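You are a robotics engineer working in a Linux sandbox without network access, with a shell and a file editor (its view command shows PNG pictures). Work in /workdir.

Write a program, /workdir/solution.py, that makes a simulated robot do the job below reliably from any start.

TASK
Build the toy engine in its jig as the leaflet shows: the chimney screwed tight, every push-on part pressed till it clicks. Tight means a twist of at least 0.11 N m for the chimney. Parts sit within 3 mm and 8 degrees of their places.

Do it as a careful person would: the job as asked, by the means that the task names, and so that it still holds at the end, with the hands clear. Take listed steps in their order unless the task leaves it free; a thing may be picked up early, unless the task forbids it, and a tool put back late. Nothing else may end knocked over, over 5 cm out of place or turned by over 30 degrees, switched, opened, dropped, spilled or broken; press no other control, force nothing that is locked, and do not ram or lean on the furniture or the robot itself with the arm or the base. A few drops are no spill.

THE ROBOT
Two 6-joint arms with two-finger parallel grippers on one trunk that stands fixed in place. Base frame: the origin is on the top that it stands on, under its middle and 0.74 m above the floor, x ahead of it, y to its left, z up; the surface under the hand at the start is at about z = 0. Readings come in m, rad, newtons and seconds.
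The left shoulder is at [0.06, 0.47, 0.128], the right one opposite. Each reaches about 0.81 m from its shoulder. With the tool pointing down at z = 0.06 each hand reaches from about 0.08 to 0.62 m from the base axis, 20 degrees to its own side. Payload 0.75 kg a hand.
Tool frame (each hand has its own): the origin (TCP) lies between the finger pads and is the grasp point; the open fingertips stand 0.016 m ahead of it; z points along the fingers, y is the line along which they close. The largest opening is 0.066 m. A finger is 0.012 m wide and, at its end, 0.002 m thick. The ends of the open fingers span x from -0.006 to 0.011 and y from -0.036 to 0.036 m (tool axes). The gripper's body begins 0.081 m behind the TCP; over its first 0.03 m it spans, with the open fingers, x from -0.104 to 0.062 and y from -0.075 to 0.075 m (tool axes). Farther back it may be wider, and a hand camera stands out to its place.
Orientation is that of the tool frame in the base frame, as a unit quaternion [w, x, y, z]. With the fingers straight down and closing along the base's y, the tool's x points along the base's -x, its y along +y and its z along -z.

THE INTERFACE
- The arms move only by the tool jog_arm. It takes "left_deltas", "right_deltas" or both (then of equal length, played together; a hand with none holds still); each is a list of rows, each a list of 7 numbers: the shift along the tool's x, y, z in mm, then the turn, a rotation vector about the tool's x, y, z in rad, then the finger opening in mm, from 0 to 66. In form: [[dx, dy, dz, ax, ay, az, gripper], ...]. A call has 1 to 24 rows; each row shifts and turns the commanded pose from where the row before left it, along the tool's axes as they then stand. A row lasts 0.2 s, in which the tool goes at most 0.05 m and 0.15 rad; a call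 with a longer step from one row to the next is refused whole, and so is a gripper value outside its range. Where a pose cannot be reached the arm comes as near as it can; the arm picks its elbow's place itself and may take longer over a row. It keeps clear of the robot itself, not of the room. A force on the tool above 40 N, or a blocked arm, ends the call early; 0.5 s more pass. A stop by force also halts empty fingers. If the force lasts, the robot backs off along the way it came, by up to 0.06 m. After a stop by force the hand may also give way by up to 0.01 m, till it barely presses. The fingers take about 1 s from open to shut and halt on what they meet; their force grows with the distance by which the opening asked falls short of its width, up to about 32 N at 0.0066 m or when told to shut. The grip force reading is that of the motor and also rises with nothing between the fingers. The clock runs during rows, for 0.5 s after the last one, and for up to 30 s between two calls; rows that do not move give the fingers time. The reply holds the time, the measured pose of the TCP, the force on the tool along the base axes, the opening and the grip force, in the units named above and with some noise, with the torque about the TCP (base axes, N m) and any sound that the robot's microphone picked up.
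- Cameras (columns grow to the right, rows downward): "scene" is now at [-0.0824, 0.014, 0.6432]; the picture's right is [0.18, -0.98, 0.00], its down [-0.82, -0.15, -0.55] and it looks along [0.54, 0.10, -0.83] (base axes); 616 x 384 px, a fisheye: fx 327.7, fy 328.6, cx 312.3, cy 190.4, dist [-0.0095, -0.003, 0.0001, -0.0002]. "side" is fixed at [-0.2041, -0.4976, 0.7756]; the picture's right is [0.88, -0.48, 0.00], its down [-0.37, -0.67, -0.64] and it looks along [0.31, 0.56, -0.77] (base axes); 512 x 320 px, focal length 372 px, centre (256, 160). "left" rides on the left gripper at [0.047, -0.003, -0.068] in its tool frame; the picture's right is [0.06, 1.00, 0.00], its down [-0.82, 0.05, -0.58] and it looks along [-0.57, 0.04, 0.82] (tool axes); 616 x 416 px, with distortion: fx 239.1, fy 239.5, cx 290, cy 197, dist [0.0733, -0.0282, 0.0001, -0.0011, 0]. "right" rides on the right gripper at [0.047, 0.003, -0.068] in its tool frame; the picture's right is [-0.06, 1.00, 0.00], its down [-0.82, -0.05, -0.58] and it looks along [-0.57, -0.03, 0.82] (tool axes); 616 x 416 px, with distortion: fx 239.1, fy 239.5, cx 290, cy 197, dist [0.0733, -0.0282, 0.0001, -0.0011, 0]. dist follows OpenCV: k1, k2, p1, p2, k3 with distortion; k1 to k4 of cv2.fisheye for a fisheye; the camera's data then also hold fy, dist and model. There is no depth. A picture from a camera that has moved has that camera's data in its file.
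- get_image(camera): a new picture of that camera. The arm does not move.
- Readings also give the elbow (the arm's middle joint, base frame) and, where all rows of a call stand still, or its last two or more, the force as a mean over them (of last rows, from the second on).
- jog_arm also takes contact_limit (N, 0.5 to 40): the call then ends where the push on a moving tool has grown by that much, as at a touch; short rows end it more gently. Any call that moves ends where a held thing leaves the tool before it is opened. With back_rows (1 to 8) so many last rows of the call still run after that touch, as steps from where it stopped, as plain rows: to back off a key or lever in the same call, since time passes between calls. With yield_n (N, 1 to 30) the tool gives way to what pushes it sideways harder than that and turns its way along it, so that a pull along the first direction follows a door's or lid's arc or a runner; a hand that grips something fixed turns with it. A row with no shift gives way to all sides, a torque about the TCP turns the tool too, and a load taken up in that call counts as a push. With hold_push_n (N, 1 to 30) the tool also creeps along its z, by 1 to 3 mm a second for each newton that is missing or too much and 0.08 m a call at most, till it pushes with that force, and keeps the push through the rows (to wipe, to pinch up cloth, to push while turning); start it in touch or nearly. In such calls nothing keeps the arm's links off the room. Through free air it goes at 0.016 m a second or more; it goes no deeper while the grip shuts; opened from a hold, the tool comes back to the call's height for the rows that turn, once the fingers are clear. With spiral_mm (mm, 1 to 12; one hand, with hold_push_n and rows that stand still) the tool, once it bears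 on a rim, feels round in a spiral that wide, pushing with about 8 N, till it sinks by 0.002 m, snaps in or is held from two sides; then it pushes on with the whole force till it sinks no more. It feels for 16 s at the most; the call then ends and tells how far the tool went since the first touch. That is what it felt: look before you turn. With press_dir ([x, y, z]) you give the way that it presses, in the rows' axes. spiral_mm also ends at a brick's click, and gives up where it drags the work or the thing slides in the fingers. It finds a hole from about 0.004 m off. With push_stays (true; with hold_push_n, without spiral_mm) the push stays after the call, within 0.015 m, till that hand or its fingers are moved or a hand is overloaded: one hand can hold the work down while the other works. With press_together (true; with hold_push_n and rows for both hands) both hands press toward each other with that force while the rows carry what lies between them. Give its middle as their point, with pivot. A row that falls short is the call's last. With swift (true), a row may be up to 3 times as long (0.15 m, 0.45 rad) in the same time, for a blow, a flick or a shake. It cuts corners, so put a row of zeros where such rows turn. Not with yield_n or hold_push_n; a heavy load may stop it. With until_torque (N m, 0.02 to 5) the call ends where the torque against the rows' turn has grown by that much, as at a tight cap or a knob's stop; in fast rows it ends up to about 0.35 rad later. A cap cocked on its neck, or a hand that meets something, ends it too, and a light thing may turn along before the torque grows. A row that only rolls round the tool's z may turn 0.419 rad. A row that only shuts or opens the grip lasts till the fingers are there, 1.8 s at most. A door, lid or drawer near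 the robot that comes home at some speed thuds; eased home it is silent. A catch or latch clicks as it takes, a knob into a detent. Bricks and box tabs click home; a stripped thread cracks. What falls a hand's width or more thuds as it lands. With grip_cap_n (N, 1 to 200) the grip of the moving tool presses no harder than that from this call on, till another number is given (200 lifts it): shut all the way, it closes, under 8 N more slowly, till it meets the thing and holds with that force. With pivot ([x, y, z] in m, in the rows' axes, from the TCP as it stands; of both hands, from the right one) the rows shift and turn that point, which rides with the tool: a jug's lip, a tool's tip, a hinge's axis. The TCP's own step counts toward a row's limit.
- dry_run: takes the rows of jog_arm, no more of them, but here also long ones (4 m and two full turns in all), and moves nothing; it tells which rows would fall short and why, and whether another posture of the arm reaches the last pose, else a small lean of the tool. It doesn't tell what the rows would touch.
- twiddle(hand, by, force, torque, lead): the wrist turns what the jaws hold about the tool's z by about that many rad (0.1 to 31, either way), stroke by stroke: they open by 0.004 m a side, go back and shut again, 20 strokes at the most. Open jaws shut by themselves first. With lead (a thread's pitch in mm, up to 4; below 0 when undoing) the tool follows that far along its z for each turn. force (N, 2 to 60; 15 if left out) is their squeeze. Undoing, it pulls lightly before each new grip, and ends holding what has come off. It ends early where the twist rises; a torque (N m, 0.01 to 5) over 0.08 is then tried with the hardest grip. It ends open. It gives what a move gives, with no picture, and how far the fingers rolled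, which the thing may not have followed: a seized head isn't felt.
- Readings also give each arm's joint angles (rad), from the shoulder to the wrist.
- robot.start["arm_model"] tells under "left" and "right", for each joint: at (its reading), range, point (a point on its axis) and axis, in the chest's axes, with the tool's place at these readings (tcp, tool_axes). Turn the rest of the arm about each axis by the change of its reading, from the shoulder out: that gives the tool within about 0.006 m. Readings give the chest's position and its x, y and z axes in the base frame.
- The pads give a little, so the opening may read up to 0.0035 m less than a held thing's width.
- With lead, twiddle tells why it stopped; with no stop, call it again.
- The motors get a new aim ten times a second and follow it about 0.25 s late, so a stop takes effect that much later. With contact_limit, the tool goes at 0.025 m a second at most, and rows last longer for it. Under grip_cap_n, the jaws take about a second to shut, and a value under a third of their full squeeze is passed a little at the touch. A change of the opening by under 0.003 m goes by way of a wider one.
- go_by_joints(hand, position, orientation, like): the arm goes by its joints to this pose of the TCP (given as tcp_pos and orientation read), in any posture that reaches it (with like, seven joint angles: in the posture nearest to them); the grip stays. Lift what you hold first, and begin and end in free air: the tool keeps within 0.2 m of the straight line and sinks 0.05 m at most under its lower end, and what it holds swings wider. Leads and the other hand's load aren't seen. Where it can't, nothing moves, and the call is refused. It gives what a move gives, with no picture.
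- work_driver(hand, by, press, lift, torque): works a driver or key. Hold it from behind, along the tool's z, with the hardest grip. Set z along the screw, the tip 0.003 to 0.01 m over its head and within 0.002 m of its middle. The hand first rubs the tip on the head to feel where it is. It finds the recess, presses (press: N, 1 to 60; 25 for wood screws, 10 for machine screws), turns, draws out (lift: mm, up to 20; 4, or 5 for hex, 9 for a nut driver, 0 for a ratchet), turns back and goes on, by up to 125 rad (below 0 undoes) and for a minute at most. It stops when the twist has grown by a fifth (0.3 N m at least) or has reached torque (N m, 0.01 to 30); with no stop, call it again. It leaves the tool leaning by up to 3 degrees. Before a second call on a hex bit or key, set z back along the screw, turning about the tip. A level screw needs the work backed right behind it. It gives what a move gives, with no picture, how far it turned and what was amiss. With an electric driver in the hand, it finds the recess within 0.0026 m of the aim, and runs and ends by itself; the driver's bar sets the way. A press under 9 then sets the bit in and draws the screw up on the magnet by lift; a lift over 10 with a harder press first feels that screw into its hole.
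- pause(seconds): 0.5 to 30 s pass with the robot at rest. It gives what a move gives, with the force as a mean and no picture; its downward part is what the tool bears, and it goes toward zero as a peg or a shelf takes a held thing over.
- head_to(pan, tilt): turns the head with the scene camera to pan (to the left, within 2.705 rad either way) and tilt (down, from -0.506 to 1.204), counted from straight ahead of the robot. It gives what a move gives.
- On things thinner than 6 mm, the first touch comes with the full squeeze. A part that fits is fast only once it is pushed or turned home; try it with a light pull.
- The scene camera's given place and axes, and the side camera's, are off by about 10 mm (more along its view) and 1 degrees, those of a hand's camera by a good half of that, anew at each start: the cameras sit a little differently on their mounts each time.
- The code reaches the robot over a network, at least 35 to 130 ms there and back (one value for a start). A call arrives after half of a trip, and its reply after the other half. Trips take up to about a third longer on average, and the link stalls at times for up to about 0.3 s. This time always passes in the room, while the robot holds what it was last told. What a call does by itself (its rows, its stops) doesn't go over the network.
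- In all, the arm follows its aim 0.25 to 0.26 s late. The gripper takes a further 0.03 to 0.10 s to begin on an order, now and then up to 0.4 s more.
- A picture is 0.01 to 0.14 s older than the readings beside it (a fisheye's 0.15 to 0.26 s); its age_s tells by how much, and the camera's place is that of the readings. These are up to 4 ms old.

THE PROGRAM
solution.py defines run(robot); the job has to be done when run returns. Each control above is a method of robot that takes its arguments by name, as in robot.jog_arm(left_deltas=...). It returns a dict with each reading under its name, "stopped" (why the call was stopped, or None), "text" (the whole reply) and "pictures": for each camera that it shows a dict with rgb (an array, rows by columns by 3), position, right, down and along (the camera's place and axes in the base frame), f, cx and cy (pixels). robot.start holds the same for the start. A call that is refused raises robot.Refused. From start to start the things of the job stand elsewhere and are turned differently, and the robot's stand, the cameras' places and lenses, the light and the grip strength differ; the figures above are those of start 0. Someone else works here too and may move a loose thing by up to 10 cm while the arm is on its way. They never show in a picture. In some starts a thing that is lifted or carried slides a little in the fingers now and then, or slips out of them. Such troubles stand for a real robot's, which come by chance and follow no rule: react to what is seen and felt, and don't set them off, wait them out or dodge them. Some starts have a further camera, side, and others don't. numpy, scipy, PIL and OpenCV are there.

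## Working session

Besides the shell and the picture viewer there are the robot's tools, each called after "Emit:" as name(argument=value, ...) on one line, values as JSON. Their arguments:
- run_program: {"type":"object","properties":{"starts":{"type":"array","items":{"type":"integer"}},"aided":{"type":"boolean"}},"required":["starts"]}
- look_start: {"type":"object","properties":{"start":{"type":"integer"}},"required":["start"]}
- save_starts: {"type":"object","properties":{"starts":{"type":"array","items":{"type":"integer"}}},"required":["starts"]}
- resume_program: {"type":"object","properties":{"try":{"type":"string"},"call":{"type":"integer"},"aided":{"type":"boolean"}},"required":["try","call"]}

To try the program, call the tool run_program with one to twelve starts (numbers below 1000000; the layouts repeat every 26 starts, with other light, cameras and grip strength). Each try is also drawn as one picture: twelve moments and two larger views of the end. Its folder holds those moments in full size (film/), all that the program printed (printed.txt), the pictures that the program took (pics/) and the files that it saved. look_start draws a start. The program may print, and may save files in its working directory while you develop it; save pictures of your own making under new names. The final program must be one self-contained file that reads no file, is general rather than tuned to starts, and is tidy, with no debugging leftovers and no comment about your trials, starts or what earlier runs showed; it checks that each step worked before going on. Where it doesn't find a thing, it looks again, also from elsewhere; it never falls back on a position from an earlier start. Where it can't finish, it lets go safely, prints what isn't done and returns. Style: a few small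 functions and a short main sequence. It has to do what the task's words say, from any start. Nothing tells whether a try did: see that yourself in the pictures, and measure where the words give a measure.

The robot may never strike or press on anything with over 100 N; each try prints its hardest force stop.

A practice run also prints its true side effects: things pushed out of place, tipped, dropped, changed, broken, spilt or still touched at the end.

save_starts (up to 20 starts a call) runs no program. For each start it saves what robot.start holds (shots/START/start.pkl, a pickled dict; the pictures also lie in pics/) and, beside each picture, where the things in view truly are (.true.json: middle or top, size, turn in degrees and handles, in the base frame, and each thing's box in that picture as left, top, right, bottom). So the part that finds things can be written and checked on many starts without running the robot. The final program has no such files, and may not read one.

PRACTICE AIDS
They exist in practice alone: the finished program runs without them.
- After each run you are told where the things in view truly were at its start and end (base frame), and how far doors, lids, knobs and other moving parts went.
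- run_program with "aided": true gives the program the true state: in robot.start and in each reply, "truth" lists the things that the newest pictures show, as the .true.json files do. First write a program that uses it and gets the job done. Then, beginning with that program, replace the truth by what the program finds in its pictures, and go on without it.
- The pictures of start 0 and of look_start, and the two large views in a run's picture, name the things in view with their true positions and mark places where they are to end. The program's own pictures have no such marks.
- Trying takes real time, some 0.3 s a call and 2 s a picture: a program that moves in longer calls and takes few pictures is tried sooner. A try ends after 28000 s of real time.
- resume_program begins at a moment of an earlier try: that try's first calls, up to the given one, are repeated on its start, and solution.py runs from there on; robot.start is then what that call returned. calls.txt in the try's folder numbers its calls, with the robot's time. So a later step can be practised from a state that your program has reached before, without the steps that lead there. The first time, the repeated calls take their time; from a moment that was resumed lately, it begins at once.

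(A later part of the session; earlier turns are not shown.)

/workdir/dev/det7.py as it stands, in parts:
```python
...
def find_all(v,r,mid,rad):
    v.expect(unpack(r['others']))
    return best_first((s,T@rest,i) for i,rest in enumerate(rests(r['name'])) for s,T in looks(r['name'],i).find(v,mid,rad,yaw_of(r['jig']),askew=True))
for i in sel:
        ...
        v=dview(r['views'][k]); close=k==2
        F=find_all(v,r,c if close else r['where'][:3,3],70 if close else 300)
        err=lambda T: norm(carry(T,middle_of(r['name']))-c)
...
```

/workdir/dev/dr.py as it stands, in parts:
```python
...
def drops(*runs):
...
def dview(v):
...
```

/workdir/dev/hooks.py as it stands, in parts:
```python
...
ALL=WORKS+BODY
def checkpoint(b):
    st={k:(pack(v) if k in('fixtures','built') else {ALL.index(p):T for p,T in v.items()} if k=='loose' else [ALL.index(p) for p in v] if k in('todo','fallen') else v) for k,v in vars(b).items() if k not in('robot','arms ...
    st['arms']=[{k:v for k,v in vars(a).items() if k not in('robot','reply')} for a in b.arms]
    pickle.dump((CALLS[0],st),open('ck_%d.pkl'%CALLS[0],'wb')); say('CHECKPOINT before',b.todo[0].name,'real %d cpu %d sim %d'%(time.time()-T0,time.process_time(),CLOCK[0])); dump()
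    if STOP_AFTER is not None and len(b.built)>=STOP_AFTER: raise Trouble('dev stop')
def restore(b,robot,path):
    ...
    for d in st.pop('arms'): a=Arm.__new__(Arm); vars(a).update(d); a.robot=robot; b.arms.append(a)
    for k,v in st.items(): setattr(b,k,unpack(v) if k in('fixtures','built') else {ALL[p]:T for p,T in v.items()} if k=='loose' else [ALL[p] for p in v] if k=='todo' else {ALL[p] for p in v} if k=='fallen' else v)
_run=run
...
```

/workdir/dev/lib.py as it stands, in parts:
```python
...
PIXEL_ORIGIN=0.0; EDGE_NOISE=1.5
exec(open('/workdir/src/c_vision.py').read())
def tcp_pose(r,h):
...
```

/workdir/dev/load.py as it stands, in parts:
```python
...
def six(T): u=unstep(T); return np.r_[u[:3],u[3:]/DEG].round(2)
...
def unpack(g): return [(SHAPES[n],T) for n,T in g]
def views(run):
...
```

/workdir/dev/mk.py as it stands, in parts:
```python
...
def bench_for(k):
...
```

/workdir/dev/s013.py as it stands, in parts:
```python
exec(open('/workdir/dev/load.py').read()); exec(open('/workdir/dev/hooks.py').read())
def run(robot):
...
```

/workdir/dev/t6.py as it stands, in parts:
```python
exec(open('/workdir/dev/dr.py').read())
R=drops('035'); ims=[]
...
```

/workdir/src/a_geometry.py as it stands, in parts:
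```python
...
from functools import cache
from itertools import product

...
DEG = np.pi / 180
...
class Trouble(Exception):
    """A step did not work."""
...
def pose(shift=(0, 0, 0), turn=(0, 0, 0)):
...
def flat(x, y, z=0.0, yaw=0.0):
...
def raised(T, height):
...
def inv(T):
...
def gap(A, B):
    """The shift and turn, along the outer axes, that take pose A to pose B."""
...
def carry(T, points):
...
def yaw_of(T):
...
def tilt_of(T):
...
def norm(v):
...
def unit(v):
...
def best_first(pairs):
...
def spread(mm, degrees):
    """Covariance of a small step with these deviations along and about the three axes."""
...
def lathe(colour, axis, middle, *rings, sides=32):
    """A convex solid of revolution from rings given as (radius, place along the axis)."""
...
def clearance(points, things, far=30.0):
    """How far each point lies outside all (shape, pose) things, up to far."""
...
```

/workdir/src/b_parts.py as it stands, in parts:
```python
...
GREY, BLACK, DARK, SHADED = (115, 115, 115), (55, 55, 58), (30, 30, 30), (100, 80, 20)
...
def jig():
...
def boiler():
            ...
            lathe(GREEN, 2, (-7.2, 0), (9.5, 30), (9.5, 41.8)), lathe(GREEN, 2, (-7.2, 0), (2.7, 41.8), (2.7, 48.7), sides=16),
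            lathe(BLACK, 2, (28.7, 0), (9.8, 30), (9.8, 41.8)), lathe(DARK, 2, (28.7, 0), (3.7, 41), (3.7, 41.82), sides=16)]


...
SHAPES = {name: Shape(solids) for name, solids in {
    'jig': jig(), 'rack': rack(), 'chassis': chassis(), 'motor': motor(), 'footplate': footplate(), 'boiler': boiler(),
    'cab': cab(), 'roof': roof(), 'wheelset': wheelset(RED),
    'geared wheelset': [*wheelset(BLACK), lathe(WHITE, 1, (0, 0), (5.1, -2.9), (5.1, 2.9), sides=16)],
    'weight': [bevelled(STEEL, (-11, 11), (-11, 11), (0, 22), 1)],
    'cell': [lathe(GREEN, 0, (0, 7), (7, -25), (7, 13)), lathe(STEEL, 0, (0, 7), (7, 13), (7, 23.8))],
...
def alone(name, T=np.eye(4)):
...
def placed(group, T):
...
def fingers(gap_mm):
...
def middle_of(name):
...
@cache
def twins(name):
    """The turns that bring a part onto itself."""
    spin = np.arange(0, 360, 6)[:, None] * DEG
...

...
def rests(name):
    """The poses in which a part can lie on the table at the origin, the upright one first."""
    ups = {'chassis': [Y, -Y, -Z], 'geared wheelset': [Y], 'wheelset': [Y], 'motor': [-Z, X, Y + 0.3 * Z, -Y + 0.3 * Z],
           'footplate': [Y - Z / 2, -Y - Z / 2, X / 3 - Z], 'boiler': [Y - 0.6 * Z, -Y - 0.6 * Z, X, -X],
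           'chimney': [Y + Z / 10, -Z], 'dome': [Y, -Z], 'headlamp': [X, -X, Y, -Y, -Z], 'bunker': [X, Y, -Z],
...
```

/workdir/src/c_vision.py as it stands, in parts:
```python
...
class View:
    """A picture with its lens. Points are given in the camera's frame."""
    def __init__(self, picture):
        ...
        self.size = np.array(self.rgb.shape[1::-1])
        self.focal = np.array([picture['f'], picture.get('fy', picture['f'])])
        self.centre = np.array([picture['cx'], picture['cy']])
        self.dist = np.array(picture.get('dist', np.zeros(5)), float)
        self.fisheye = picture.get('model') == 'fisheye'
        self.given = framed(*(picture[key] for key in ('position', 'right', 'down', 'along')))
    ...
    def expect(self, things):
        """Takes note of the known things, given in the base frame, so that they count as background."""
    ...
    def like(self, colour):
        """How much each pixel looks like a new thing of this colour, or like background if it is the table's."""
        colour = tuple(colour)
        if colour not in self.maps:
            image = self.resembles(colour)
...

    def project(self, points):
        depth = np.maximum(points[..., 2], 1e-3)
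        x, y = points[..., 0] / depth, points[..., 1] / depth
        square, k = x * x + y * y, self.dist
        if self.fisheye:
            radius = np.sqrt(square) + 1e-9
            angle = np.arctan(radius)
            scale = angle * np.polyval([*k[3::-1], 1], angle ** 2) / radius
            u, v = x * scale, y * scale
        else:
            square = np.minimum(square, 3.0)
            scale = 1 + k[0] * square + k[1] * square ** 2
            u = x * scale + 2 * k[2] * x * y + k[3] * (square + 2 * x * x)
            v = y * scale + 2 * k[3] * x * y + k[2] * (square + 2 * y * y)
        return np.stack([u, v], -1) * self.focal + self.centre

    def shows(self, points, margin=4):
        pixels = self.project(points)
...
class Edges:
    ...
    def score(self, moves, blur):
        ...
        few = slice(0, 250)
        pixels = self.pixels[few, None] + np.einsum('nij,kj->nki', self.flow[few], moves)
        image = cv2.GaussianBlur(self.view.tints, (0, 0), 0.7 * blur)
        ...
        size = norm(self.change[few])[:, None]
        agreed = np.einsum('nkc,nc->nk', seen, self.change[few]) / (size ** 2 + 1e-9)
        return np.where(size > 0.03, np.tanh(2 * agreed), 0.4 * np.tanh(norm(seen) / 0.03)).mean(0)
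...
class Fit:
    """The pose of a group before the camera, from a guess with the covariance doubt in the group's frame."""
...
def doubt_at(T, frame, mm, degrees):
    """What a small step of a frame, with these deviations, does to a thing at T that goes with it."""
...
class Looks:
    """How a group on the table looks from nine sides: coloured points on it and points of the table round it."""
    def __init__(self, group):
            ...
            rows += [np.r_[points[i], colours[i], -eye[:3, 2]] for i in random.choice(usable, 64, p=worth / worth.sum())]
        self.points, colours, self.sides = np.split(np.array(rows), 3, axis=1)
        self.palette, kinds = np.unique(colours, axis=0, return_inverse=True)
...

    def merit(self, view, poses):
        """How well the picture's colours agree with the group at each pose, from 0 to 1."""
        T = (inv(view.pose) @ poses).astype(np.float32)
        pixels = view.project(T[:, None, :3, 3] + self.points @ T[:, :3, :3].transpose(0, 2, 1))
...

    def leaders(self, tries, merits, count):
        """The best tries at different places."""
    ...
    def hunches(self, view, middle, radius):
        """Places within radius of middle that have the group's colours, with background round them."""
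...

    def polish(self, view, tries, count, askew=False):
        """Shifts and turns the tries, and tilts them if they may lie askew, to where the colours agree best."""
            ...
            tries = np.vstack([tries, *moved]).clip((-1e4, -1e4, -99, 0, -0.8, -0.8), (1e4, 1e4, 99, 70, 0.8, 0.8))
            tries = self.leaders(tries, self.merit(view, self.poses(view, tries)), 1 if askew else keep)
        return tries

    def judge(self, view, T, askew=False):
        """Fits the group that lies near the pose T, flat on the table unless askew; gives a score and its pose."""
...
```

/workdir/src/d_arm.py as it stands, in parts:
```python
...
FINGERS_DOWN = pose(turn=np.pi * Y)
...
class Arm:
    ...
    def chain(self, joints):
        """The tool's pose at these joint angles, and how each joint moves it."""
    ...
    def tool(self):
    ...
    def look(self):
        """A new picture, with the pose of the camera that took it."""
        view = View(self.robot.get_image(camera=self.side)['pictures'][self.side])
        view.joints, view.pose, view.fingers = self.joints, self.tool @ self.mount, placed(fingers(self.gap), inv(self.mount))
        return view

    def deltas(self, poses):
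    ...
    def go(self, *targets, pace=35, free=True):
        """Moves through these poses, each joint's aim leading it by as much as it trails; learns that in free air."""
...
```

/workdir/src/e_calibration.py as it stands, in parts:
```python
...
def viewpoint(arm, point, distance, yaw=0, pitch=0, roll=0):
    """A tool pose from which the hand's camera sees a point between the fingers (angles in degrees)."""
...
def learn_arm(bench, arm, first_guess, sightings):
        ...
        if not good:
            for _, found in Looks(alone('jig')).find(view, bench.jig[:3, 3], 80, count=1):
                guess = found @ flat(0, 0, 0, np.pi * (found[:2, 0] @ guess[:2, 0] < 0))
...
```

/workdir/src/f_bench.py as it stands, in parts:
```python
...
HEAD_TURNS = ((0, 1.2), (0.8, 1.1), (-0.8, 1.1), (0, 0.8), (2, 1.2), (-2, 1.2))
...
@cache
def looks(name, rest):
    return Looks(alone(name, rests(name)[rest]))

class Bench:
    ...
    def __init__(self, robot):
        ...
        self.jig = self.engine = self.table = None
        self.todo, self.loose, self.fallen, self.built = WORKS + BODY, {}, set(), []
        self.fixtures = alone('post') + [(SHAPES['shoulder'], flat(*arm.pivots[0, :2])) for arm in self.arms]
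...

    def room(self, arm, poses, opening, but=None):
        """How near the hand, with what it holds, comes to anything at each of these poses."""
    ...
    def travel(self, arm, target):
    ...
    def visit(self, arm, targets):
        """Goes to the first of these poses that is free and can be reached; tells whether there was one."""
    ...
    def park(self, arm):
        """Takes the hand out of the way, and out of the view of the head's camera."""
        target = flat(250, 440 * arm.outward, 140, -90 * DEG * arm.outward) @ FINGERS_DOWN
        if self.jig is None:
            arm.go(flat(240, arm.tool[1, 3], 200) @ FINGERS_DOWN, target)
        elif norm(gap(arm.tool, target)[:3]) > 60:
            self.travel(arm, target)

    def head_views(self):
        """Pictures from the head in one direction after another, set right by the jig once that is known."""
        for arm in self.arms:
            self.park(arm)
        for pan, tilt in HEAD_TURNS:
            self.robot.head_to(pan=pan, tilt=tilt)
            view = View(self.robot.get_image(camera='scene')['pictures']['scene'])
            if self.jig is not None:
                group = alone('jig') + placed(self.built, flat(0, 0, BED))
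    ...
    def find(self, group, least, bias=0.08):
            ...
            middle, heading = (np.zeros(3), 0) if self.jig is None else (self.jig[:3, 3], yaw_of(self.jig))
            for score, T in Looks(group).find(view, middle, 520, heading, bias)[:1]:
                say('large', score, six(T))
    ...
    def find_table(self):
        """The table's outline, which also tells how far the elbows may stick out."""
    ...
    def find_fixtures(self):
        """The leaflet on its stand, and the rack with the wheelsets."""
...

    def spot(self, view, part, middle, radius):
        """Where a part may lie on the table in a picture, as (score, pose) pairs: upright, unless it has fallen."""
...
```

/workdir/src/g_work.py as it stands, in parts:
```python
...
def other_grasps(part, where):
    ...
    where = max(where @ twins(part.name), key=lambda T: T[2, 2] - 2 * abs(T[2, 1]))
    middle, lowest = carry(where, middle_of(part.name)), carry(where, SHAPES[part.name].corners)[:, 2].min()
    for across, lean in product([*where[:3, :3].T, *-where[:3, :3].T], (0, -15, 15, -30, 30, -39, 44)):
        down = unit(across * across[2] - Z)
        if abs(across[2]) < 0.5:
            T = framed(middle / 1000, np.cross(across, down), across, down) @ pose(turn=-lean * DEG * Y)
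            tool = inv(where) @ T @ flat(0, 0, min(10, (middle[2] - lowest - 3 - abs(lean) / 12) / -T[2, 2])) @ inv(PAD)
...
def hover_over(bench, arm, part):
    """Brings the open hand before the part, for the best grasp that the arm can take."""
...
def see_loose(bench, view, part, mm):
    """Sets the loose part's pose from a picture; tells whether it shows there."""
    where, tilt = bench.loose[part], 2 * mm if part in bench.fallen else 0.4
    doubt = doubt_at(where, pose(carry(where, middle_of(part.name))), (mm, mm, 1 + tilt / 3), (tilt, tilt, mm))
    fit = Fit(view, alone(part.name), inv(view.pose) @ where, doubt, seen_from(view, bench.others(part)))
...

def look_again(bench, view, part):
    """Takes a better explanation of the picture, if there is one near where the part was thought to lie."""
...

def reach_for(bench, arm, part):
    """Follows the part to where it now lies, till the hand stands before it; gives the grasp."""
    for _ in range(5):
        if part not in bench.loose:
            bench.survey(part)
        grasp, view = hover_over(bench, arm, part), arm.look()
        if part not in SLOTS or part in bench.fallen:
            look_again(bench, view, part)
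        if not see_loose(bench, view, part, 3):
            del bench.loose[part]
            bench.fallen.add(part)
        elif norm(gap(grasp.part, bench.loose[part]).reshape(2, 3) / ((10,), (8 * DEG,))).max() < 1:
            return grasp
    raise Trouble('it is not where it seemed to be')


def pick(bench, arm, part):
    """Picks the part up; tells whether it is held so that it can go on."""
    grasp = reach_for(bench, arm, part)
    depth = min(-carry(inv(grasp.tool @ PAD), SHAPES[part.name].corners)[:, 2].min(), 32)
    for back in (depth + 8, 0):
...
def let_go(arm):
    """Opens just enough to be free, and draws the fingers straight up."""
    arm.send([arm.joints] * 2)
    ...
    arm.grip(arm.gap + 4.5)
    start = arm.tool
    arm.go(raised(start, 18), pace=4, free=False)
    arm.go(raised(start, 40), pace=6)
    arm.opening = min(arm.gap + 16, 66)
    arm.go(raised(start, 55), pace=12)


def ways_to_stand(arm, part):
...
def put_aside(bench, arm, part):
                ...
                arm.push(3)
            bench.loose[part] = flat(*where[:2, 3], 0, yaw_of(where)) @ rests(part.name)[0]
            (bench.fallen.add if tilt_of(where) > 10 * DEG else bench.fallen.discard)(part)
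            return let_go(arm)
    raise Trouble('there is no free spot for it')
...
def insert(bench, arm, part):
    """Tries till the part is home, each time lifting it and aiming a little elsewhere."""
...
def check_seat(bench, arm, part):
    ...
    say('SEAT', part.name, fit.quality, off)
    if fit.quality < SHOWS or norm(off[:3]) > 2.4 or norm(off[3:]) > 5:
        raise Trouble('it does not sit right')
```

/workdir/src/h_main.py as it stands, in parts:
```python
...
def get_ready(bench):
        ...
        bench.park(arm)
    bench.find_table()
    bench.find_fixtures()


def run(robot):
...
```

View /workdir/pics/t.png

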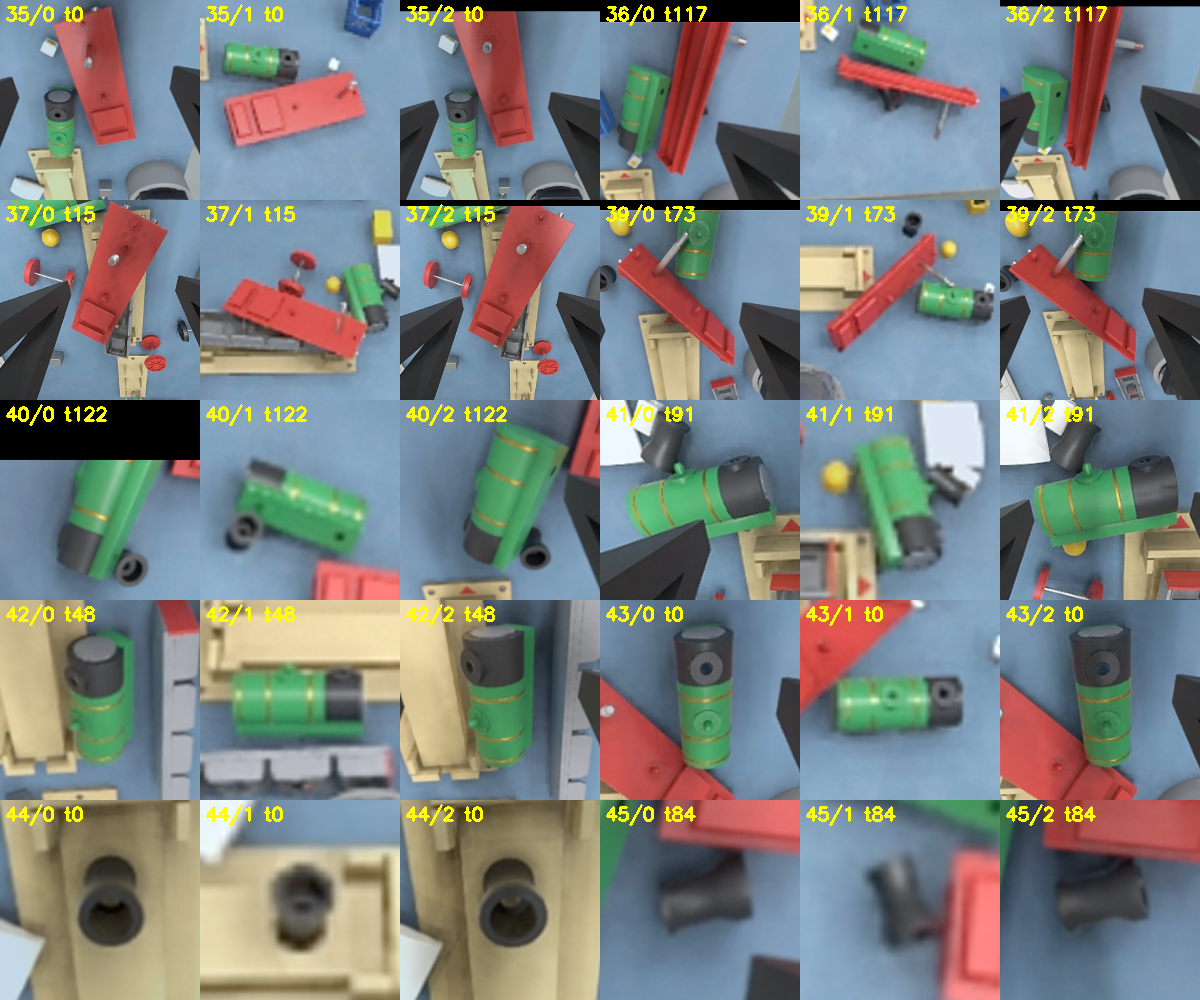

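```bash
cd /workdir && python - <<'EOF'
import re
def edit(p,*pairs):
    s=open(p).read()
    for a,b in pairs:
        assert s.count(a)==1,(p,a[:60],s.count(a))
        s=s.replace(a,b)
    open(p,'w').write(s)
def cut(p,start,end,new):
    s=open(p).read(); i=s.index(start); j=s.index(end,i) if end else len(s)
    open(p,'w').write(s[:i]+new+s[j:])
open('dev/ed.py','w').write('''def edit(p,*pairs):
    p='/workdir/'+p; s=open(p).read()
    for a,b in pairs:
        assert s.count(a)==1,(p,a[:60],s.count(a))
        s=s.replace(a,b)
    open(p,'w').write(s)
def cut(p,start,end,new):
    p='/workdir/'+p; s=open(p).read(); i=s.index(start); j=s.index(end,i) if end else len(s)
    open(p,'w').write(s[:i]+new+s[j:])
''')
edit('src/c_vision.py',
('''    def merit(self, view, poses):
        """How well''','''    def merit(self, views, poses):
        return np.prod([self.agreement(view, poses) for view in views], 0) ** (1 / len(views))

    def agreement(self, view, poses):
        """How well'''),
('def polish(self, view, tries','def polish(self, views, tries'),
('self.merit(view, self.poses(view, tries)), 1 if','self.merit(views, self.poses(views[0], tries)), 1 if'))
cut('src/c_vision.py','    def judge(',None,'''    def judge(self, views, T, askew=False):
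        """Fits the group that lies near the pose T, flat on the table unless askew; gives a score and its pose."""
        doubt, qualities = spread((2 + self.size / 40) * (1 - Z / 2), (8, 8, 7) if askew else (0.5, 0.5, 7)), []
        for view in views:
            doubt = doubt + doubt_at(T, view.pose, (0.7, 0.7, 1.5 if qualities else 6), 0.2)
            fit = Fit(view, self.group, inv(view.pose) @ T, doubt, view.known)
            T, doubt = view.pose @ fit.pose, 4 * fit.doubt
            qualities.append(fit.quality)
        if not askew:
            x, y, _ = view.pose[:3, 3] + (T - view.pose)[:3, 3] * view.pose[2, 3] / (view.pose - T)[2, 3]
            T = flat(x, y, 0, yaw_of(T))
        return np.mean(qualities) * self.merit(views, T[None])[0], T

    def find(self, views, middle, radius, heading=0.0, bias=0.08, count=3, askew=False):
        """Where the group may lie within radius of middle, as (score, pose) pairs, the best first.

        Turns near to heading are favoured by the share bias. With askew it may also lie on other things.
        """
        view, found = views[0], []
        tries = np.vstack([self.hunches(view, middle, radius) for view in views])
        for place in self.polish(views, tries, count) if len(tries) else ():
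            poses = self.poses(view, place + np.outer(range(4), np.eye(6)[2]) * np.pi / 2)
            merits = self.merit(views, poses)
            rivals = [self.judge(views, T) for T in poses[merits > 0.75 * merits.max()]]
            if askew and self.support(view, poses[0]) < 12:
                score, T = self.judge(views, self.poses(view, self.polish(views, place[None], 1, askew))[0], askew)
                rivals.append((score * 0.85 * (self.support(view, T) < 6), T))
            found += best_first((score * (1 + bias * np.cos(yaw_of(T) - heading)), T) for score, T in rivals)[:1]
        return best_first(found)

    def support(self, view, T):
        """How near the group at this pose comes to a known thing."""
        return clearance(carry(inv(view.pose) @ T, self.points[~self.table[self.kinds]]), view.known).min()
''')
edit('src/b_parts.py',
("lathe(DARK, 2, (28.7, 0), (3.7, 41), (3.7, 41.82), sides=16)]","lathe(DARK, 2, (28.7, 0), (3.7, 41), (3.7, 41.82), sides=16),\n            lathe(GREY, 0, (0, 22.8), (13.5, 43), (13.5, 44))]"),
("'boiler': [Y - 0.6 * Z, -Y - 0.6 * Z, X, -X],","'boiler': [X, -X, *[side * Y + z * Z for side in (1, -1) for z in (-0.6, 0.3)]],"),
('''@cache
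def twins(''','''def size_of(name):
    return norm(SHAPES[name].corners - middle_of(name)).max()


@cache
def twins('''))
edit('src/d_arm.py',("placed(fingers(self.gap), inv(self.mount))\n","placed(fingers(self.gap), inv(self.mount))\n        view.expect([])\n"))
edit('src/e_calibration.py',(".find(view, bench.jig",".find([view], bench.jig"))
edit('src/f_bench.py',
('''        for arm in self.arms:
            self.park(arm)
        for pan, tilt in HEAD_TURNS:
''','''        for pan, tilt in HEAD_TURNS:
            for arm in self.arms:
                self.park(arm)
'''),
('''        if self.jig is None:
            arm.go(flat(240, arm.tool[1, 3], 200) @ FINGERS_DOWN, target)
        elif norm(gap(arm.tool, target)[:3]) > 60:
            self.travel(arm, target)
''','''        if norm(gap(arm.tool, target)[:3]) < 60:
            return
        if self.jig is None:
            arm.go(flat(240, arm.tool[1, 3], 200) @ FINGERS_DOWN, target)
        else:
            self.travel(arm, target)
'''),
("Looks(group).find(view, middle","Looks(group).find([view], middle"))
cut('src/f_bench.py','    def spot(',None,'''    def margin(self, points):
        """How far inside the table's edge the outermost of these points lies."""
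        return -(np.atleast_2d(points)[:, :2] @ self.table[:, :2].T + self.table[:, 2]).max()

    def spot(self, views, part, middle, radius):
        """Where a part may lie, as (score, pose) pairs: upright, unless it has fallen; askew only if two views show it."""
        found, others = [], self.others(part)
        for view in views:
            view.expect(others)
        for i, rest in enumerate(rests(part.name)[:None if part in self.fallen else 1]):
            for score, T in looks(part.name, i).find(views, middle, radius, yaw_of(self.jig), askew=len(views) > 1):
                centre = carry(T @ rest, [middle_of(part.name)])
                if self.margin(centre) > -20 and clearance(centre, others)[0] > (0 if part in self.fallen else 6):
                    found.append((score * (0.88 if i else 1), T @ rest))
        return best_first(found)

    def survey(self):
        """Finds the parts on the table, the large ones first, looking round till all are found."""
        for view in self.head_views():
            for part in sorted(set(self.todo) - set(self.loose), key=lambda part: (-size_of(part.name), part)):
                for score, T in self.spot([view], part, self.jig[:3, 3], 520)[:1]:
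                    say('survey', part.name, score, six(T))
                    if score > 0.1:
                        self.loose[part] = T
            if len(self.loose) == len(self.todo):
                return
''')
EOF
sed -i 's/^def find_all.*/def find_all(V,r,mid,rad):/; s/    v.expect(unpack(r\[.others.\]))/    for v in V: v.expect(unpack(r["others"]))/; s/\.find(v,mid,rad,yaw_of(r\[.jig.\]),askew=True))/.find(V,mid,rad,yaw_of(r["jig"]),askew=len(V)>1))/; s/F=find_all(v,r,/F=find_all([v,dview(r["views"][0])] if close else [v],r,/' dev/det7.py; sed -i 's/best_first((s,T@rest,i)/best_first((s*(.88 if i else 1),T@rest,i)/' dev/det7.py
(python dev/det7.py "[0,2,21,23,25,37,41,43,44]" 2 t1 > /tmp/a.txt &  python dev/det7.py "[1,3,9,22,24,36,39,42,45]" 2 t2 > /tmp/b.txt; wait); cat /tmp/a.txt /tmp/b.txt
```

```text
 0 chassis  t  0 ok  0.37 e  6 t  0 (w0.13 o0.23) 25s
 2 chassis  t  0 BAD 0.11 e 48 t164 (w0.11 o0.04) 30s
21 motor    t  0 ok  0.16 e  6 t  0 (w0.03 o0.13) 33s
23 motor    t 82 BAD 0.23 e 14 t 12 (w0.01 o0.20) 22s
25 motor    t 66 ok  0.28 e  1 t  7 (w0.05 o0.22) 39s
37 footplat t 15 BAD 0.21 e 37 t  7 (w0.21 o0.00) 25s
41 boiler   t 91 BAD 0.20 e  4 t 30 (w0.03 o0.20) 36s
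43 boiler   t  0 ok  0.24 e  4 t  0 (w0.05 o0.17) 39s
44 chimney  t  0 BAD 0.30 e 26 t  0 (w0.08 o0.13) 36s
 1 chassis  t  2 ok  0.24 e  4 t  2 (w0.03 o0.14) 25s
 3 chassis  t 90 ok  0.19 e  2 t  0 (w0.10 o0.09) 20s
 9 geared w t 75 ok  0.23 e  8 t  3 (w0.05 o0.03) 25s
22 motor    t  0 ok  0.34 e  2 t  0 (w0.00 o0.28) 21s
24 motor    t  0 BAD 0.09 e 74 t  0 (w0.09 o0.06) 26s
36 footplat t117 ok  0.16 e  2 t  0 (w0.10 o0.10) 28s
39 footplat t 73 BAD 0.14 e 34 t 73 (w0.14 o0.08) 25s
42 boiler   t 48 BAD 0.13 e  3 t 48 (w0.03 o0.11) 40s
45 chimney  t 84 ok  0.22 e  2 t  0 (w0.06 o0.12) 20s
```

```bash
cd /workdir && python -c "
import cv2,numpy as np
a,b=cv2.imread('pics/t1.png'),cv2.imread('pics/t2.png'); print(a.shape,b.shape)
t=[im[r*230:(r+1)*230,c*230:(c+1)*230] for im in (a,b) for r in (0,1) for c in range(8) if r*8+c<9]
cv2.imwrite('pics/t.png',np.vstack([np.hstack(t[i:i+6]) for i in (0,6,12)]))"; python - <<'EOF'
import sys; sys.argv=['x']
exec(open('/workdir/dev/dr.py').read())
import cProfile,pstats
R=drops('035'); r=R[25]; V=[dview(r['views'][k]) for k in (2,0)]
for v in V: v.expect(unpack(r['others']))
for i in range(5): looks('motor',i)
cProfile.run("[looks('motor',i).find(V,np.array(r['truth']['centre'])*1000,90,0,askew=True) for i in range(5)]",'/tmp/p')
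pstats.Stats('/tmp/p').sort_stats('cumtime').print_stats(14)
print(R[44]['truth'],R[24]['truth'],R[23]['truth'],R[2]['truth'])
EOF
```

```text
(460, 1840, 3) (460, 1840, 3)
Tue Dec 22 00:06:34 2026    /tmp/p

         1480797 function calls (1478347 primitive calls) in 54.384 seconds

   Ordered by: cumulative time
   List reduced from 259 to 14 due to restriction <14>

   ncalls  tottime  percall  cumtime  percall filename:lineno(function)
        1    0.000    0.000   54.384   54.384 {built-in method builtins.exec}
        1    0.000    0.000   54.383   54.383 <string>:1(<module>)
        5    0.002    0.000   54.383   10.877 /workdir/src/c_vision.py:327(find)
       20    0.051    0.003   38.534    1.927 /workdir/src/c_vision.py:298(polish)
      212    0.031    0.000   38.283    0.181 /workdir/src/c_vision.py:260(merit)
      424   10.015    0.024   38.241    0.090 /workdir/src/c_vision.py:263(agreement)
     3626   26.688    0.007   27.068    0.007 /workdir/src/c_vision.py:82(project)
       37    0.004    0.000   15.606    0.422 /workdir/src/c_vision.py:314(judge)
       74    0.104    0.001   15.444    0.209 /workdir/src/c_vision.py:190(__init__)
       74    0.117    0.002   11.677    0.158 /workdir/src/c_vision.py:173(search)
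      370    1.672    0.005   11.490    0.031 /workdir/src/c_vision.py:161(score)
     3384    6.082    0.002    6.082    0.002 {built-in method numpy._core._multiarray_umath.c_einsum}
      222    0.082    0.000    2.232    0.010 /workdir/src/c_vision.py:106(__init__)


{'name': 'chimney', 'centre': [0.167, -0.035, 0.037], 'size': [0.023, 0.023, 0.029], 'yaw': -68.0, 'tilt': 0, 'foot_top_z': [0.022, 0.051]} {'name': 'engine motor', 'centre': [0.283, 0.154, 0.008], 'size': [0.047, 0.02, 0.015], 'yaw': -80.0, 'tilt': 0, 'foot_top_z': [0.0, 0.015]} {'name': 'engine motor', 'centre': [0.179, 0.055, 0.032], 'size': [0.047, 0.02, 0.015], 'yaw': -82.0, 'tilt': 82, 'foot_top_z': [0.021, 0.043]} {'name': 'engine chassis', 'centre': [0.161, 0.035, 0.043], 'size': [0.183, 0.04, 0.023], 'yaw': -91.0, 'tilt': 0, 'foot_top_z': [0.031, 0.054]}
```

View /workdir/pics/t.png

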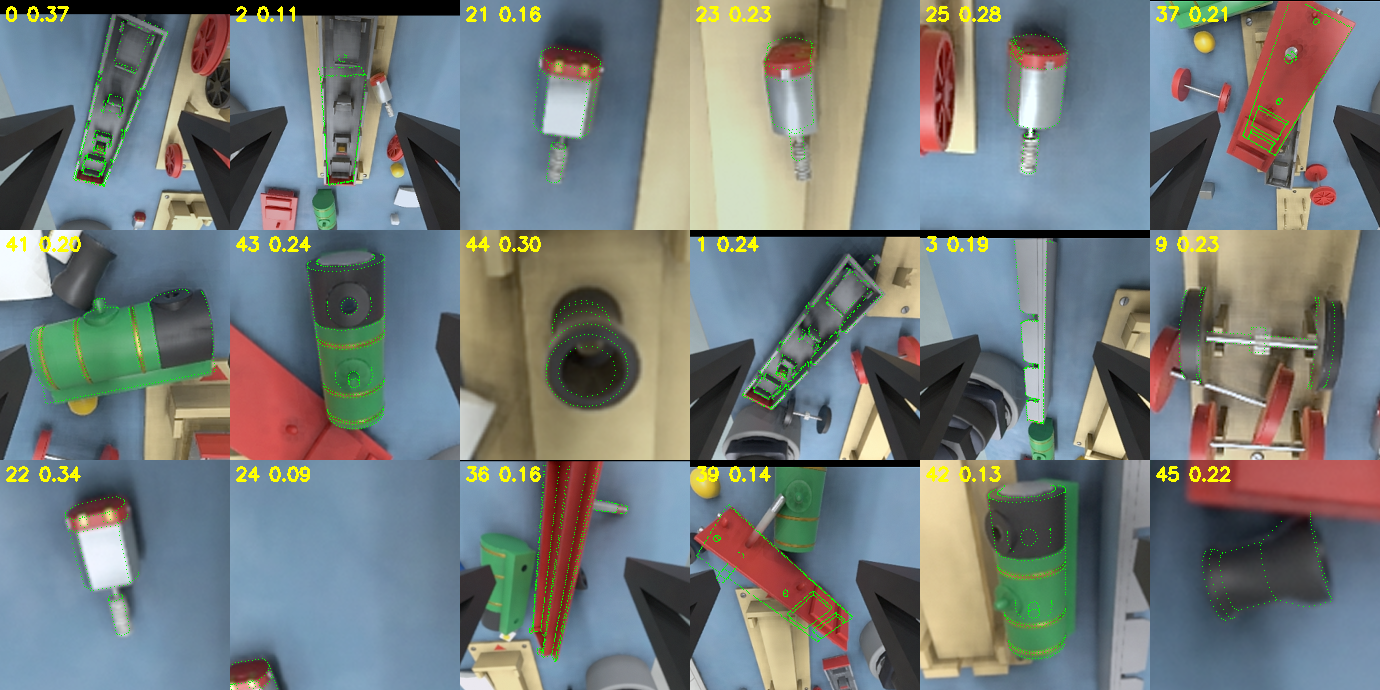

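```bash
cd /workdir && python - <<'EOF'
exec(open('dev/ed.py').read())
cut('src/c_vision.py','    def project(','    def shows(','''    def project(self, points):
        depth = np.maximum(points[..., 2], 1e-3)
        x, y = points[..., 0] / depth, points[..., 1] / depth
        square, k = x * x + y * y, self.dist
        if self.fisheye:
            radius = np.sqrt(square) + 1e-9
            angle = np.arctan(radius)
            square = angle * angle
            scale = angle * (1 + square * (k[0] + square * (k[1] + square * (k[2] + square * k[3])))) / radius
            u, v = x * scale, y * scale
        else:
            square = np.minimum(square, 3.0)
            scale = 1 + square * (k[0] + square * k[1]) + 2 * k[2] * y + 2 * k[3] * x
            u, v = x * scale + k[3] * square, y * scale + k[2] * square
        return np.stack([u * self.focal[0] + self.centre[0], v * self.focal[1] + self.centre[1]], -1)

''')
edit('src/c_vision.py',
('''        self.focal = np.array([picture['f'], picture.get('fy', picture['f'])])
        self.centre = np.array([picture['cx'], picture['cy']])
        self.dist = np.array(picture.get('dist', np.zeros(5)), float)
''','''        self.focal = np.float32([picture['f'], picture.get('fy', picture['f'])])
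        self.centre, self.dist = np.float32([picture['cx'], picture['cy']]), np.float32(picture.get('dist', np.zeros(5)))
'''),
("pixels = self.pixels[few, None] + np.einsum('nij,kj->nki', self.flow[few], moves)","pixels = self.pixels[few, None] + (self.flow[few] @ moves.T).swapaxes(1, 2)"),
("agreed = np.einsum('nkc,nc->nk', seen, self.change[few]) / (size ** 2 + 1e-9)","agreed = (seen @ self.change[few, :, None])[..., 0] / (size ** 2 + 1e-9).astype(np.float32)"),
("np.split(np.array(rows), 3, axis=1)","np.split(np.float32(rows), 3, axis=1)"),
("(0.7, 0.7, 1.5 if qualities else 6), 0.2)","(0.7, 0.7, 6 if len(views) == 1 or (askew and not qualities) else 1.5), 0.2)"))
cut('src/c_vision.py','        T = (inv(view.pose) @ poses).astype','    def leaders(','''        T = np.float32(inv(view.pose) @ poses)
        points = (T[:, :3].swapaxes(0, 1).reshape(-1, 4) @ np.insert(self.points, 3, 1, axis=1).T).reshape(3, len(T), -1)
        columns, rows = (view.project(np.moveaxis(points, 0, -1)) + 0.5).astype(np.int32).T
        images = np.stack([view.like(colour) for colour in self.palette])
        seen = images[self.kinds[:, None], rows.clip(0, view.size[1] - 1), columns.clip(0, view.size[0] - 1)]
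        weight = np.exp(-12 * (self.sides @ np.einsum('nij,ni->jn', T[:, :3, :3], unit(T[:, :3, 3])) + 1))
        member = np.eye(len(self.palette), dtype=np.float32)[self.kinds].T
        totals = member @ weight + 1e-12
        shares = np.where(self.table[:, None], 1, totals / totals[~self.table].sum(0))
        return ((0.1 + 0.9 * (member @ (weight * seen)) / totals) ** shares).prod(0)

''')
edit('src/c_vision.py',("        colour = tuple(colour)\n","        colour = tuple(map(int, colour))\n"))
EOF
cat > dev/t7.py <<'EOF'
exec(open('/workdir/dev/dr.py').read())
import cProfile,pstats
R=drops('035'); r=R[25]; V=[dview(r['views'][k]) for k in (2,0)]
for v in V: v.expect(unpack(r['others']))
for i in range(5): looks('motor',i)
cProfile.run("F=[looks('motor',i).find(V,np.array(r['truth']['centre'])*1000,90,0,askew=True) for i in range(5)]",'/tmp/p')
pstats.Stats('/tmp/p').sort_stats('tottime').print_stats(8); print([[round(s,2) for s,T in f] for f in F])
EOF
python dev/t7.py | tail -14 | cut -c1-60,120-
```

```text
   List reduced from 265 to 8 due to restriction <8>

   ncalls  tottime  percall  cumtime  percall filename:linen
     3626    2.607    0.001    3.851    0.001 /workdir/src/c
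      424    1.737    0.004    6.458    0.015 /workdir/src/c
    50256    1.312    0.000    1.312    0.000 {method 'reduc
      370    1.230    0.003    1.230    0.003 {GaussianBlur}
      370    1.218    0.003    4.682    0.013 /workdir/src/c
     2294    1.047    0.000    1.047    0.000 {remap}
      222    0.746    0.003    1.657    0.007 /workdir/src/a


[[np.float64(0.19), np.float64(0.03), np.float64(0.03)], [npoat64(0.13), np.float64(0.12), np.float64(0.04)], [np.float64(0.3), np.float64(0.03), np.float64(0.02)], [np.float64(0.23), np.float64(0.03), np.float64(0.03)]]
```

```bash
cd /workdir && python - <<'EOF'
exec(open('dev/ed.py').read())
edit('src/a_geometry.py',("from itertools import product","from itertools import chain, product"))
edit('src/f_bench.py',("WORKS + BODY, {}, set(), []","WORKS + BODY, {}, {}, []"),
('''    def room(self''','''    def lose(self, part, where):
        """Notes that a part, last at this pose, may now lie anyhow."""
        self.loose.pop(part, None)
        self.fallen[part] = where

    def room(self'''))
open('src/f_bench.py','a').write('''

# ---------------------------------------------------------------- finding a part that was moved or fell

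def hand_views(bench, arm, point, distance, most):
    """Pictures of a point from different sides, as far as the hand can go there."""
    views, arm.opening = [], 66
    for pitch, roll in ((0, 0), (0, 26), (26, 0), (-22, 10), (22, 32), (0, -22)):
        if len(views) < most and bench.visit(arm, [viewpoint(arm, point, distance, yaw, pitch, roll) for yaw in (0, 30, -30, 60)]):
            views.append(arm.look())
    return views


def explain(bench, views, part, where):
    """(score, pose) pairs for the part, the best first: just where it was thought to lie, or anywhere near."""
    found, rest = bench.spot(views, part, centre_of(part, where), 110), rests(part.name)
    twin, i = max(product(where @ twins(part.name), range(len(rest))), key=lambda pair: pair[0][2, :3] @ rest[pair[1]][2, :3])
    score, T = looks(part.name, i).judge(views, twin @ inv(rest[i]), askew=len(views) > 1)
    say('explain', score, [(round(score, 2), six(inv(where) @ T).round()) for score, T in found[:3]])
    return best_first([(score * (1.1 if len(views) == 1 else 0.85), T @ rest[i]), *found])


def leads(bench, arm, part, last):
    """Poses at which a lost part may be: where it was last, then what wide pictures show, the nearer the likelier."""
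    yield last
    tried = [centre_of(part, last)]
    wide = (view for point in [tried[0] * (1, 1, 0), *[carry(bench.jig, (x, y, 0)) for x in (-230, 230, 0) for y in (-80, 120)]]
            for view in hand_views(bench, arm, point, 280, 1))
    for view in chain(islice(wide, 1), bench.head_views(), wide):
        found, before = bench.spot([view], part, tried[0], 480), len(tried)
        for score, T in best_first((score / (1 + norm(gap(last, T)[:2]) / 400), T) for score, T in found):
            if score > 0.05 and len(tried) < before + 2 and norm((centre_of(part, T) - tried)[:, :2]).min() > 25:
                say('lead', score, six(T))
                tried.append(centre_of(part, T))
                yield T


def search_for(bench, arm, part):
    """Checks one lead after another from close by, asking less of the pictures the longer it takes."""
    found = []
    for count, where in enumerate(leads(bench, arm, part, bench.fallen.setdefault(part, bench.jig))):
        views = hand_views(bench, arm, centre_of(part, where), 140 + size_of(part.name), 2)
        found = best_first(found + explain(bench, views, part, where)) if views else found
        if found and found[0][0] > 0.24 * 0.85 ** count:
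            break
    if not found or found[0][0] < 0.08:
        raise Trouble('it is not to be seen')
    say('FOUND', part.name, found[0][0], six(found[0][1]))
    bench.loose[part] = found[0][1]
''')
edit('src/a_geometry.py',("import chain, product","import chain, islice, product"))
edit('src/f_bench.py',('''@cache
def looks(''','''def centre_of(part, T):
    return carry(T, middle_of(part.name))


@cache
def looks('''),
("centre = carry(T @ rest, [middle_of(part.name)])","centre = centre_of(part, T @ rest)[None]"))
cut('src/g_work.py','def look_again(','def pick(','''def reach_for(bench, arm, part):
    """Follows the part to where it now lies, till the hand stands before it; gives the grasp."""
    for _ in range(5):
        if part not in bench.loose:
            search_for(bench, arm, part)
        grasp, view = hover_over(bench, arm, part), arm.look()
        if part not in SLOTS and part not in bench.fallen:
            score, T = explain(bench, [view], part, grasp.part)[0]
            if score > 0.08:
                bench.loose[part] = min(T @ twins(part.name), key=lambda T: norm(gap(grasp.part, T)[3:]))
        seen = see_loose(bench, view, part, 3)
        shift, turn = norm(gap(grasp.part, bench.loose[part]).reshape(2, 3))
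        if not seen or shift > 20:
            bench.lose(part, bench.loose[part])
        elif shift < 10 and turn < 8 * DEG:
            return grasp
    raise Trouble('it is not where it seemed to be')


''')
edit('src/g_work.py',
("pose(carry(where, middle_of(part.name))), (mm","pose(centre_of(part, where)), (mm"),
('''    middle, lowest = carry(where, middle_of(part.name)), carry(where, SHAPES[part.name].corners)[:, 2].min()
    for across, lean in product([*where[:3, :3].T, *-where[:3, :3].T], (0, -15, 15, -30, 30, -39, 44)):
        down = unit(across * across[2] - Z)
        if abs(across[2]) < 0.5:
''','''    middle, lowest = centre_of(part, where), carry(where, SHAPES[part.name].corners)[:, 2].min()
    lines = [(0, np.cos(a), np.sin(a)) for a in np.arange(0, 180, 12) * DEG] if part.name == 'boiler' else np.eye(3)
    for line, side, lean in product(lines @ where[:3, :3].T, (1, -1), (0, -15, 15, -30, 30, -39, 44)):
        across, down = side * line, unit(line * line[2] - Z)
        if abs(across[2]) < 0.62:
'''),
('''    """Opens just enough to be free, and draws the fingers straight up."""''','''    """Opens just enough to be free, and draws the fingers up along their faces."""'''),
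('''    start = arm.tool
    arm.go(raised(start, 18), pace=4, free=False)
    arm.go(raised(start, 40), pace=6)
    arm.opening = min(arm.gap + 16, 66)
    arm.go(raised(start, 55), pace=12)
''','''    start = arm.tool
    up = unit(Z - start[:3, 1] * start[2, 1])
    arm.go(pose(18 * up) @ start, pace=4, free=False)
    arm.go(pose(40 * up) @ start, pace=6)
    arm.opening = min(arm.gap + 16, 66)
    arm.go(pose(40 * up + 15 * Z) @ start, pace=12)
'''),
('''            bench.loose[part] = flat(*where[:2, 3], 0, yaw_of(where)) @ rests(part.name)[0]
            (bench.fallen.add if tilt_of(where) > 10 * DEG else bench.fallen.discard)(part)
''','''            bench.lose(part, flat(*centre_of(part, where)[:2], 0, yaw_of(where)) @ rests(part.name)[0])
            if tilt_of(where) < 3 * DEG:
                bench.loose[part] = bench.fallen.pop(part)
'''),
('''    if fit.quality < SHOWS or norm(off[:3]) > 2.4 or norm(off[3:]) > 5:
''','''    if fit.quality < SHOWS or norm(off[:3]) > 2.6 or norm(off[3:]) > 6:
        bench.loose[part] = view.pose @ fit.pose
'''))
edit('src/h_main.py',('''        bench.fallen.add(part)
''','''        bench.lose(part, bench.loose.get(part, flat(*(arm.tool @ PAD)[:2, 3]) @ rests(part.name)[0]))
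'''),
('''    bench.find_table()
    bench.find_fixtures()
''','''    bench.find_table()
    bench.find_fixtures()
    bench.survey()
'''))
edit('dev/hooks.py',("if k=='loose' else [ALL.index(p) for p in v] if k in('todo','fallen')","if k in('loose','fallen') else [ALL.index(p) for p in v] if k=='todo'"),
("if k=='loose' else [ALL[p] for p in v] if k=='todo' else {ALL[p] for p in v} if k=='fallen' else v","if k in('loose','fallen') else [ALL[p] for p in v] if k=='todo' else v"))
EOF
cat > dev/sv.py <<'EOF'
# survey on saved scene pictures: sv.py starts
exec(open('/workdir/dev/mk.py').read())
for k in eval(sys.argv[1]):
    t0=time.time(); b=bench_for(k); true=dict(b.loose); b.loose={p:T for p,T in b.loose.items() if p in SLOTS}; S={}
    pic=b.robot.start['pictures']['scene']; v=View(pic)
    fit=Fit(v,alone('jig'),inv(v.pose)@b.jig,doubt_at(b.jig,v.pose,(10,10,15),1)); v.pose=b.jig@inv(fit.pose)
    b.head_views=lambda: [v]
    def say(*a):
        if a[0]=='survey': S[a[1]]=a[2]
    b.survey(); o=[]
    for p in WORKS+BODY:
        if p in SLOTS: continue
        e=norm(gap(true[p],b.loose[p])[:2]) if p in b.loose else -1
        a=min(norm(gap(true[p],T)[3:]) for T in b.loose[p]@twins(p.name))/DEG if p in b.loose else 0
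        o.append('%s %.2f%s'%(p.name[:4],S.get(p.name,0),'' if 0<=e<10 and a<15 else ' [e%d a%d]'%(e,a)))
    print(k,'q%.2f'%fit.quality,' '.join(o),'%ds'%(time.time()-t0),flush=True)
EOF
cat dev/lay.py; ls runs/034_start30 | head -20; python dev/show.py 034_start30 | head -30 | cut -c1-200
```

```text
exec(open('/workdir/dev/load.py').read())
def layout(s):
    T={}
    for f in sorted(glob.glob('/workdir/shots/%d/pics/*.true.json'%s)): T.update(truth_poses(json.load(open(f))))
    return T
if __name__=='__main__':
  for s in range(26):
    T=layout(s); o=[]
    for n,P in T.items():
        if 'wheel' in n or n=='leaflet': continue
        r=min(norm(P[:2,3]-(60,470)),norm(P[:2,3]-(60,-470))); p=norm(P[:2,3])
        if r<200 or p<170 or r>520: o.append('%s(%d,%d,%d) r%d p%d'%(n,P[0,3],P[1,3],yaw_of(P)/DEG,r,p))
    print(s,len(T),'; '.join(o))
ck_109.pkl
ck_63.pkl
log.txt
pics
printed.txt
solution.py
views.pkl
0 []
0 []
4 [('jig', 0.71), ('jig', 0.68), ('jig', 0.34), ('jig', 0.36), ('jig', 0.34), ('jig', 0.36)]
6 [('jig', 0.71), ('leaflet', 0.83), ('leaflet', 0.4), ('leaflet', 0.38), ('leaflet', 0.15), ('leaflet', 0.15)]
8 [('jig', 0.71), ('rack', 0.74), ('rack', 0.74), ('rack', 0.25), ('rack', 0.18), ('rack', 0.19)]
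11 [('jig', 0.43), ('jig', 0.39), ('jig', 0.84)]
14 [('jig', 0.83)]
17 [('jig', 0.81)]
20 [('jig', 0.79), ('finger', 0.62)]
23 [('jig', 0.85), ('finger', 0.68)]
26 [('jig', 0.85), ('finger', 0.62)]
29 [('jig', 0.86), ('finger', 0.7)]
32 [('jig', 0.85), ('finger', 0.71)]
37 [('jig', 0.34), ('jig', 0.33)]
40 [('jig', 0.7), ('jig', 0.71), ('jig', 0.72)]
43 [('jig', 0.72)]
46 [('jig', 0.68)]
49 [('jig', 0.73), ('finger', 0.51)]
52 [('jig', 0.75), ('finger', 0.46)]
55 [('jig', 0.75), ('finger', 0.54)]
59 [('jig', 0.71)]
61 [('jig', 0.71), ('leaflet', 0.83), ('leaflet', 0.56), ('leaflet', 0.4), ('leaflet', 0.38), ('leaflet', 0.33), ('leaflet', 0.34)]
63 [('jig', 0.71), ('rack', 0.74), ('rack', 0.74), ('rack', 0.25), ('rack', 0.16), ('rack', 0.14)]
65 [('jig', 0.71), ('footplate', 0.86), ('footplate', 0.77), ('footplate', 0.39), ('footplate', 0.44), ('footplate', 0.48), ('footplate', 0.42), ('chassis', 0.58), ('chassis', 0.47), ('chassis', 0.08)
68 [('chassis', 0.74), ('chassis', 0.2), ('chassis', 0.2), ('chassis', 0.11), ('chassis', 0.06), ('chassis', 0.74)]
71 [('chassis', 0.7)]
76 [('chassis', 0.31), ('chassis', 0.6)]
80 [('chassis', 0.26), ('chassis', 0.57), ('jig', 0.8)]
85 [('chassis', 0.62), ('jig', 0.88)]
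92 [('chassis', 0.58), ('chassis', 0.59), ('jig', 0.88)]
```

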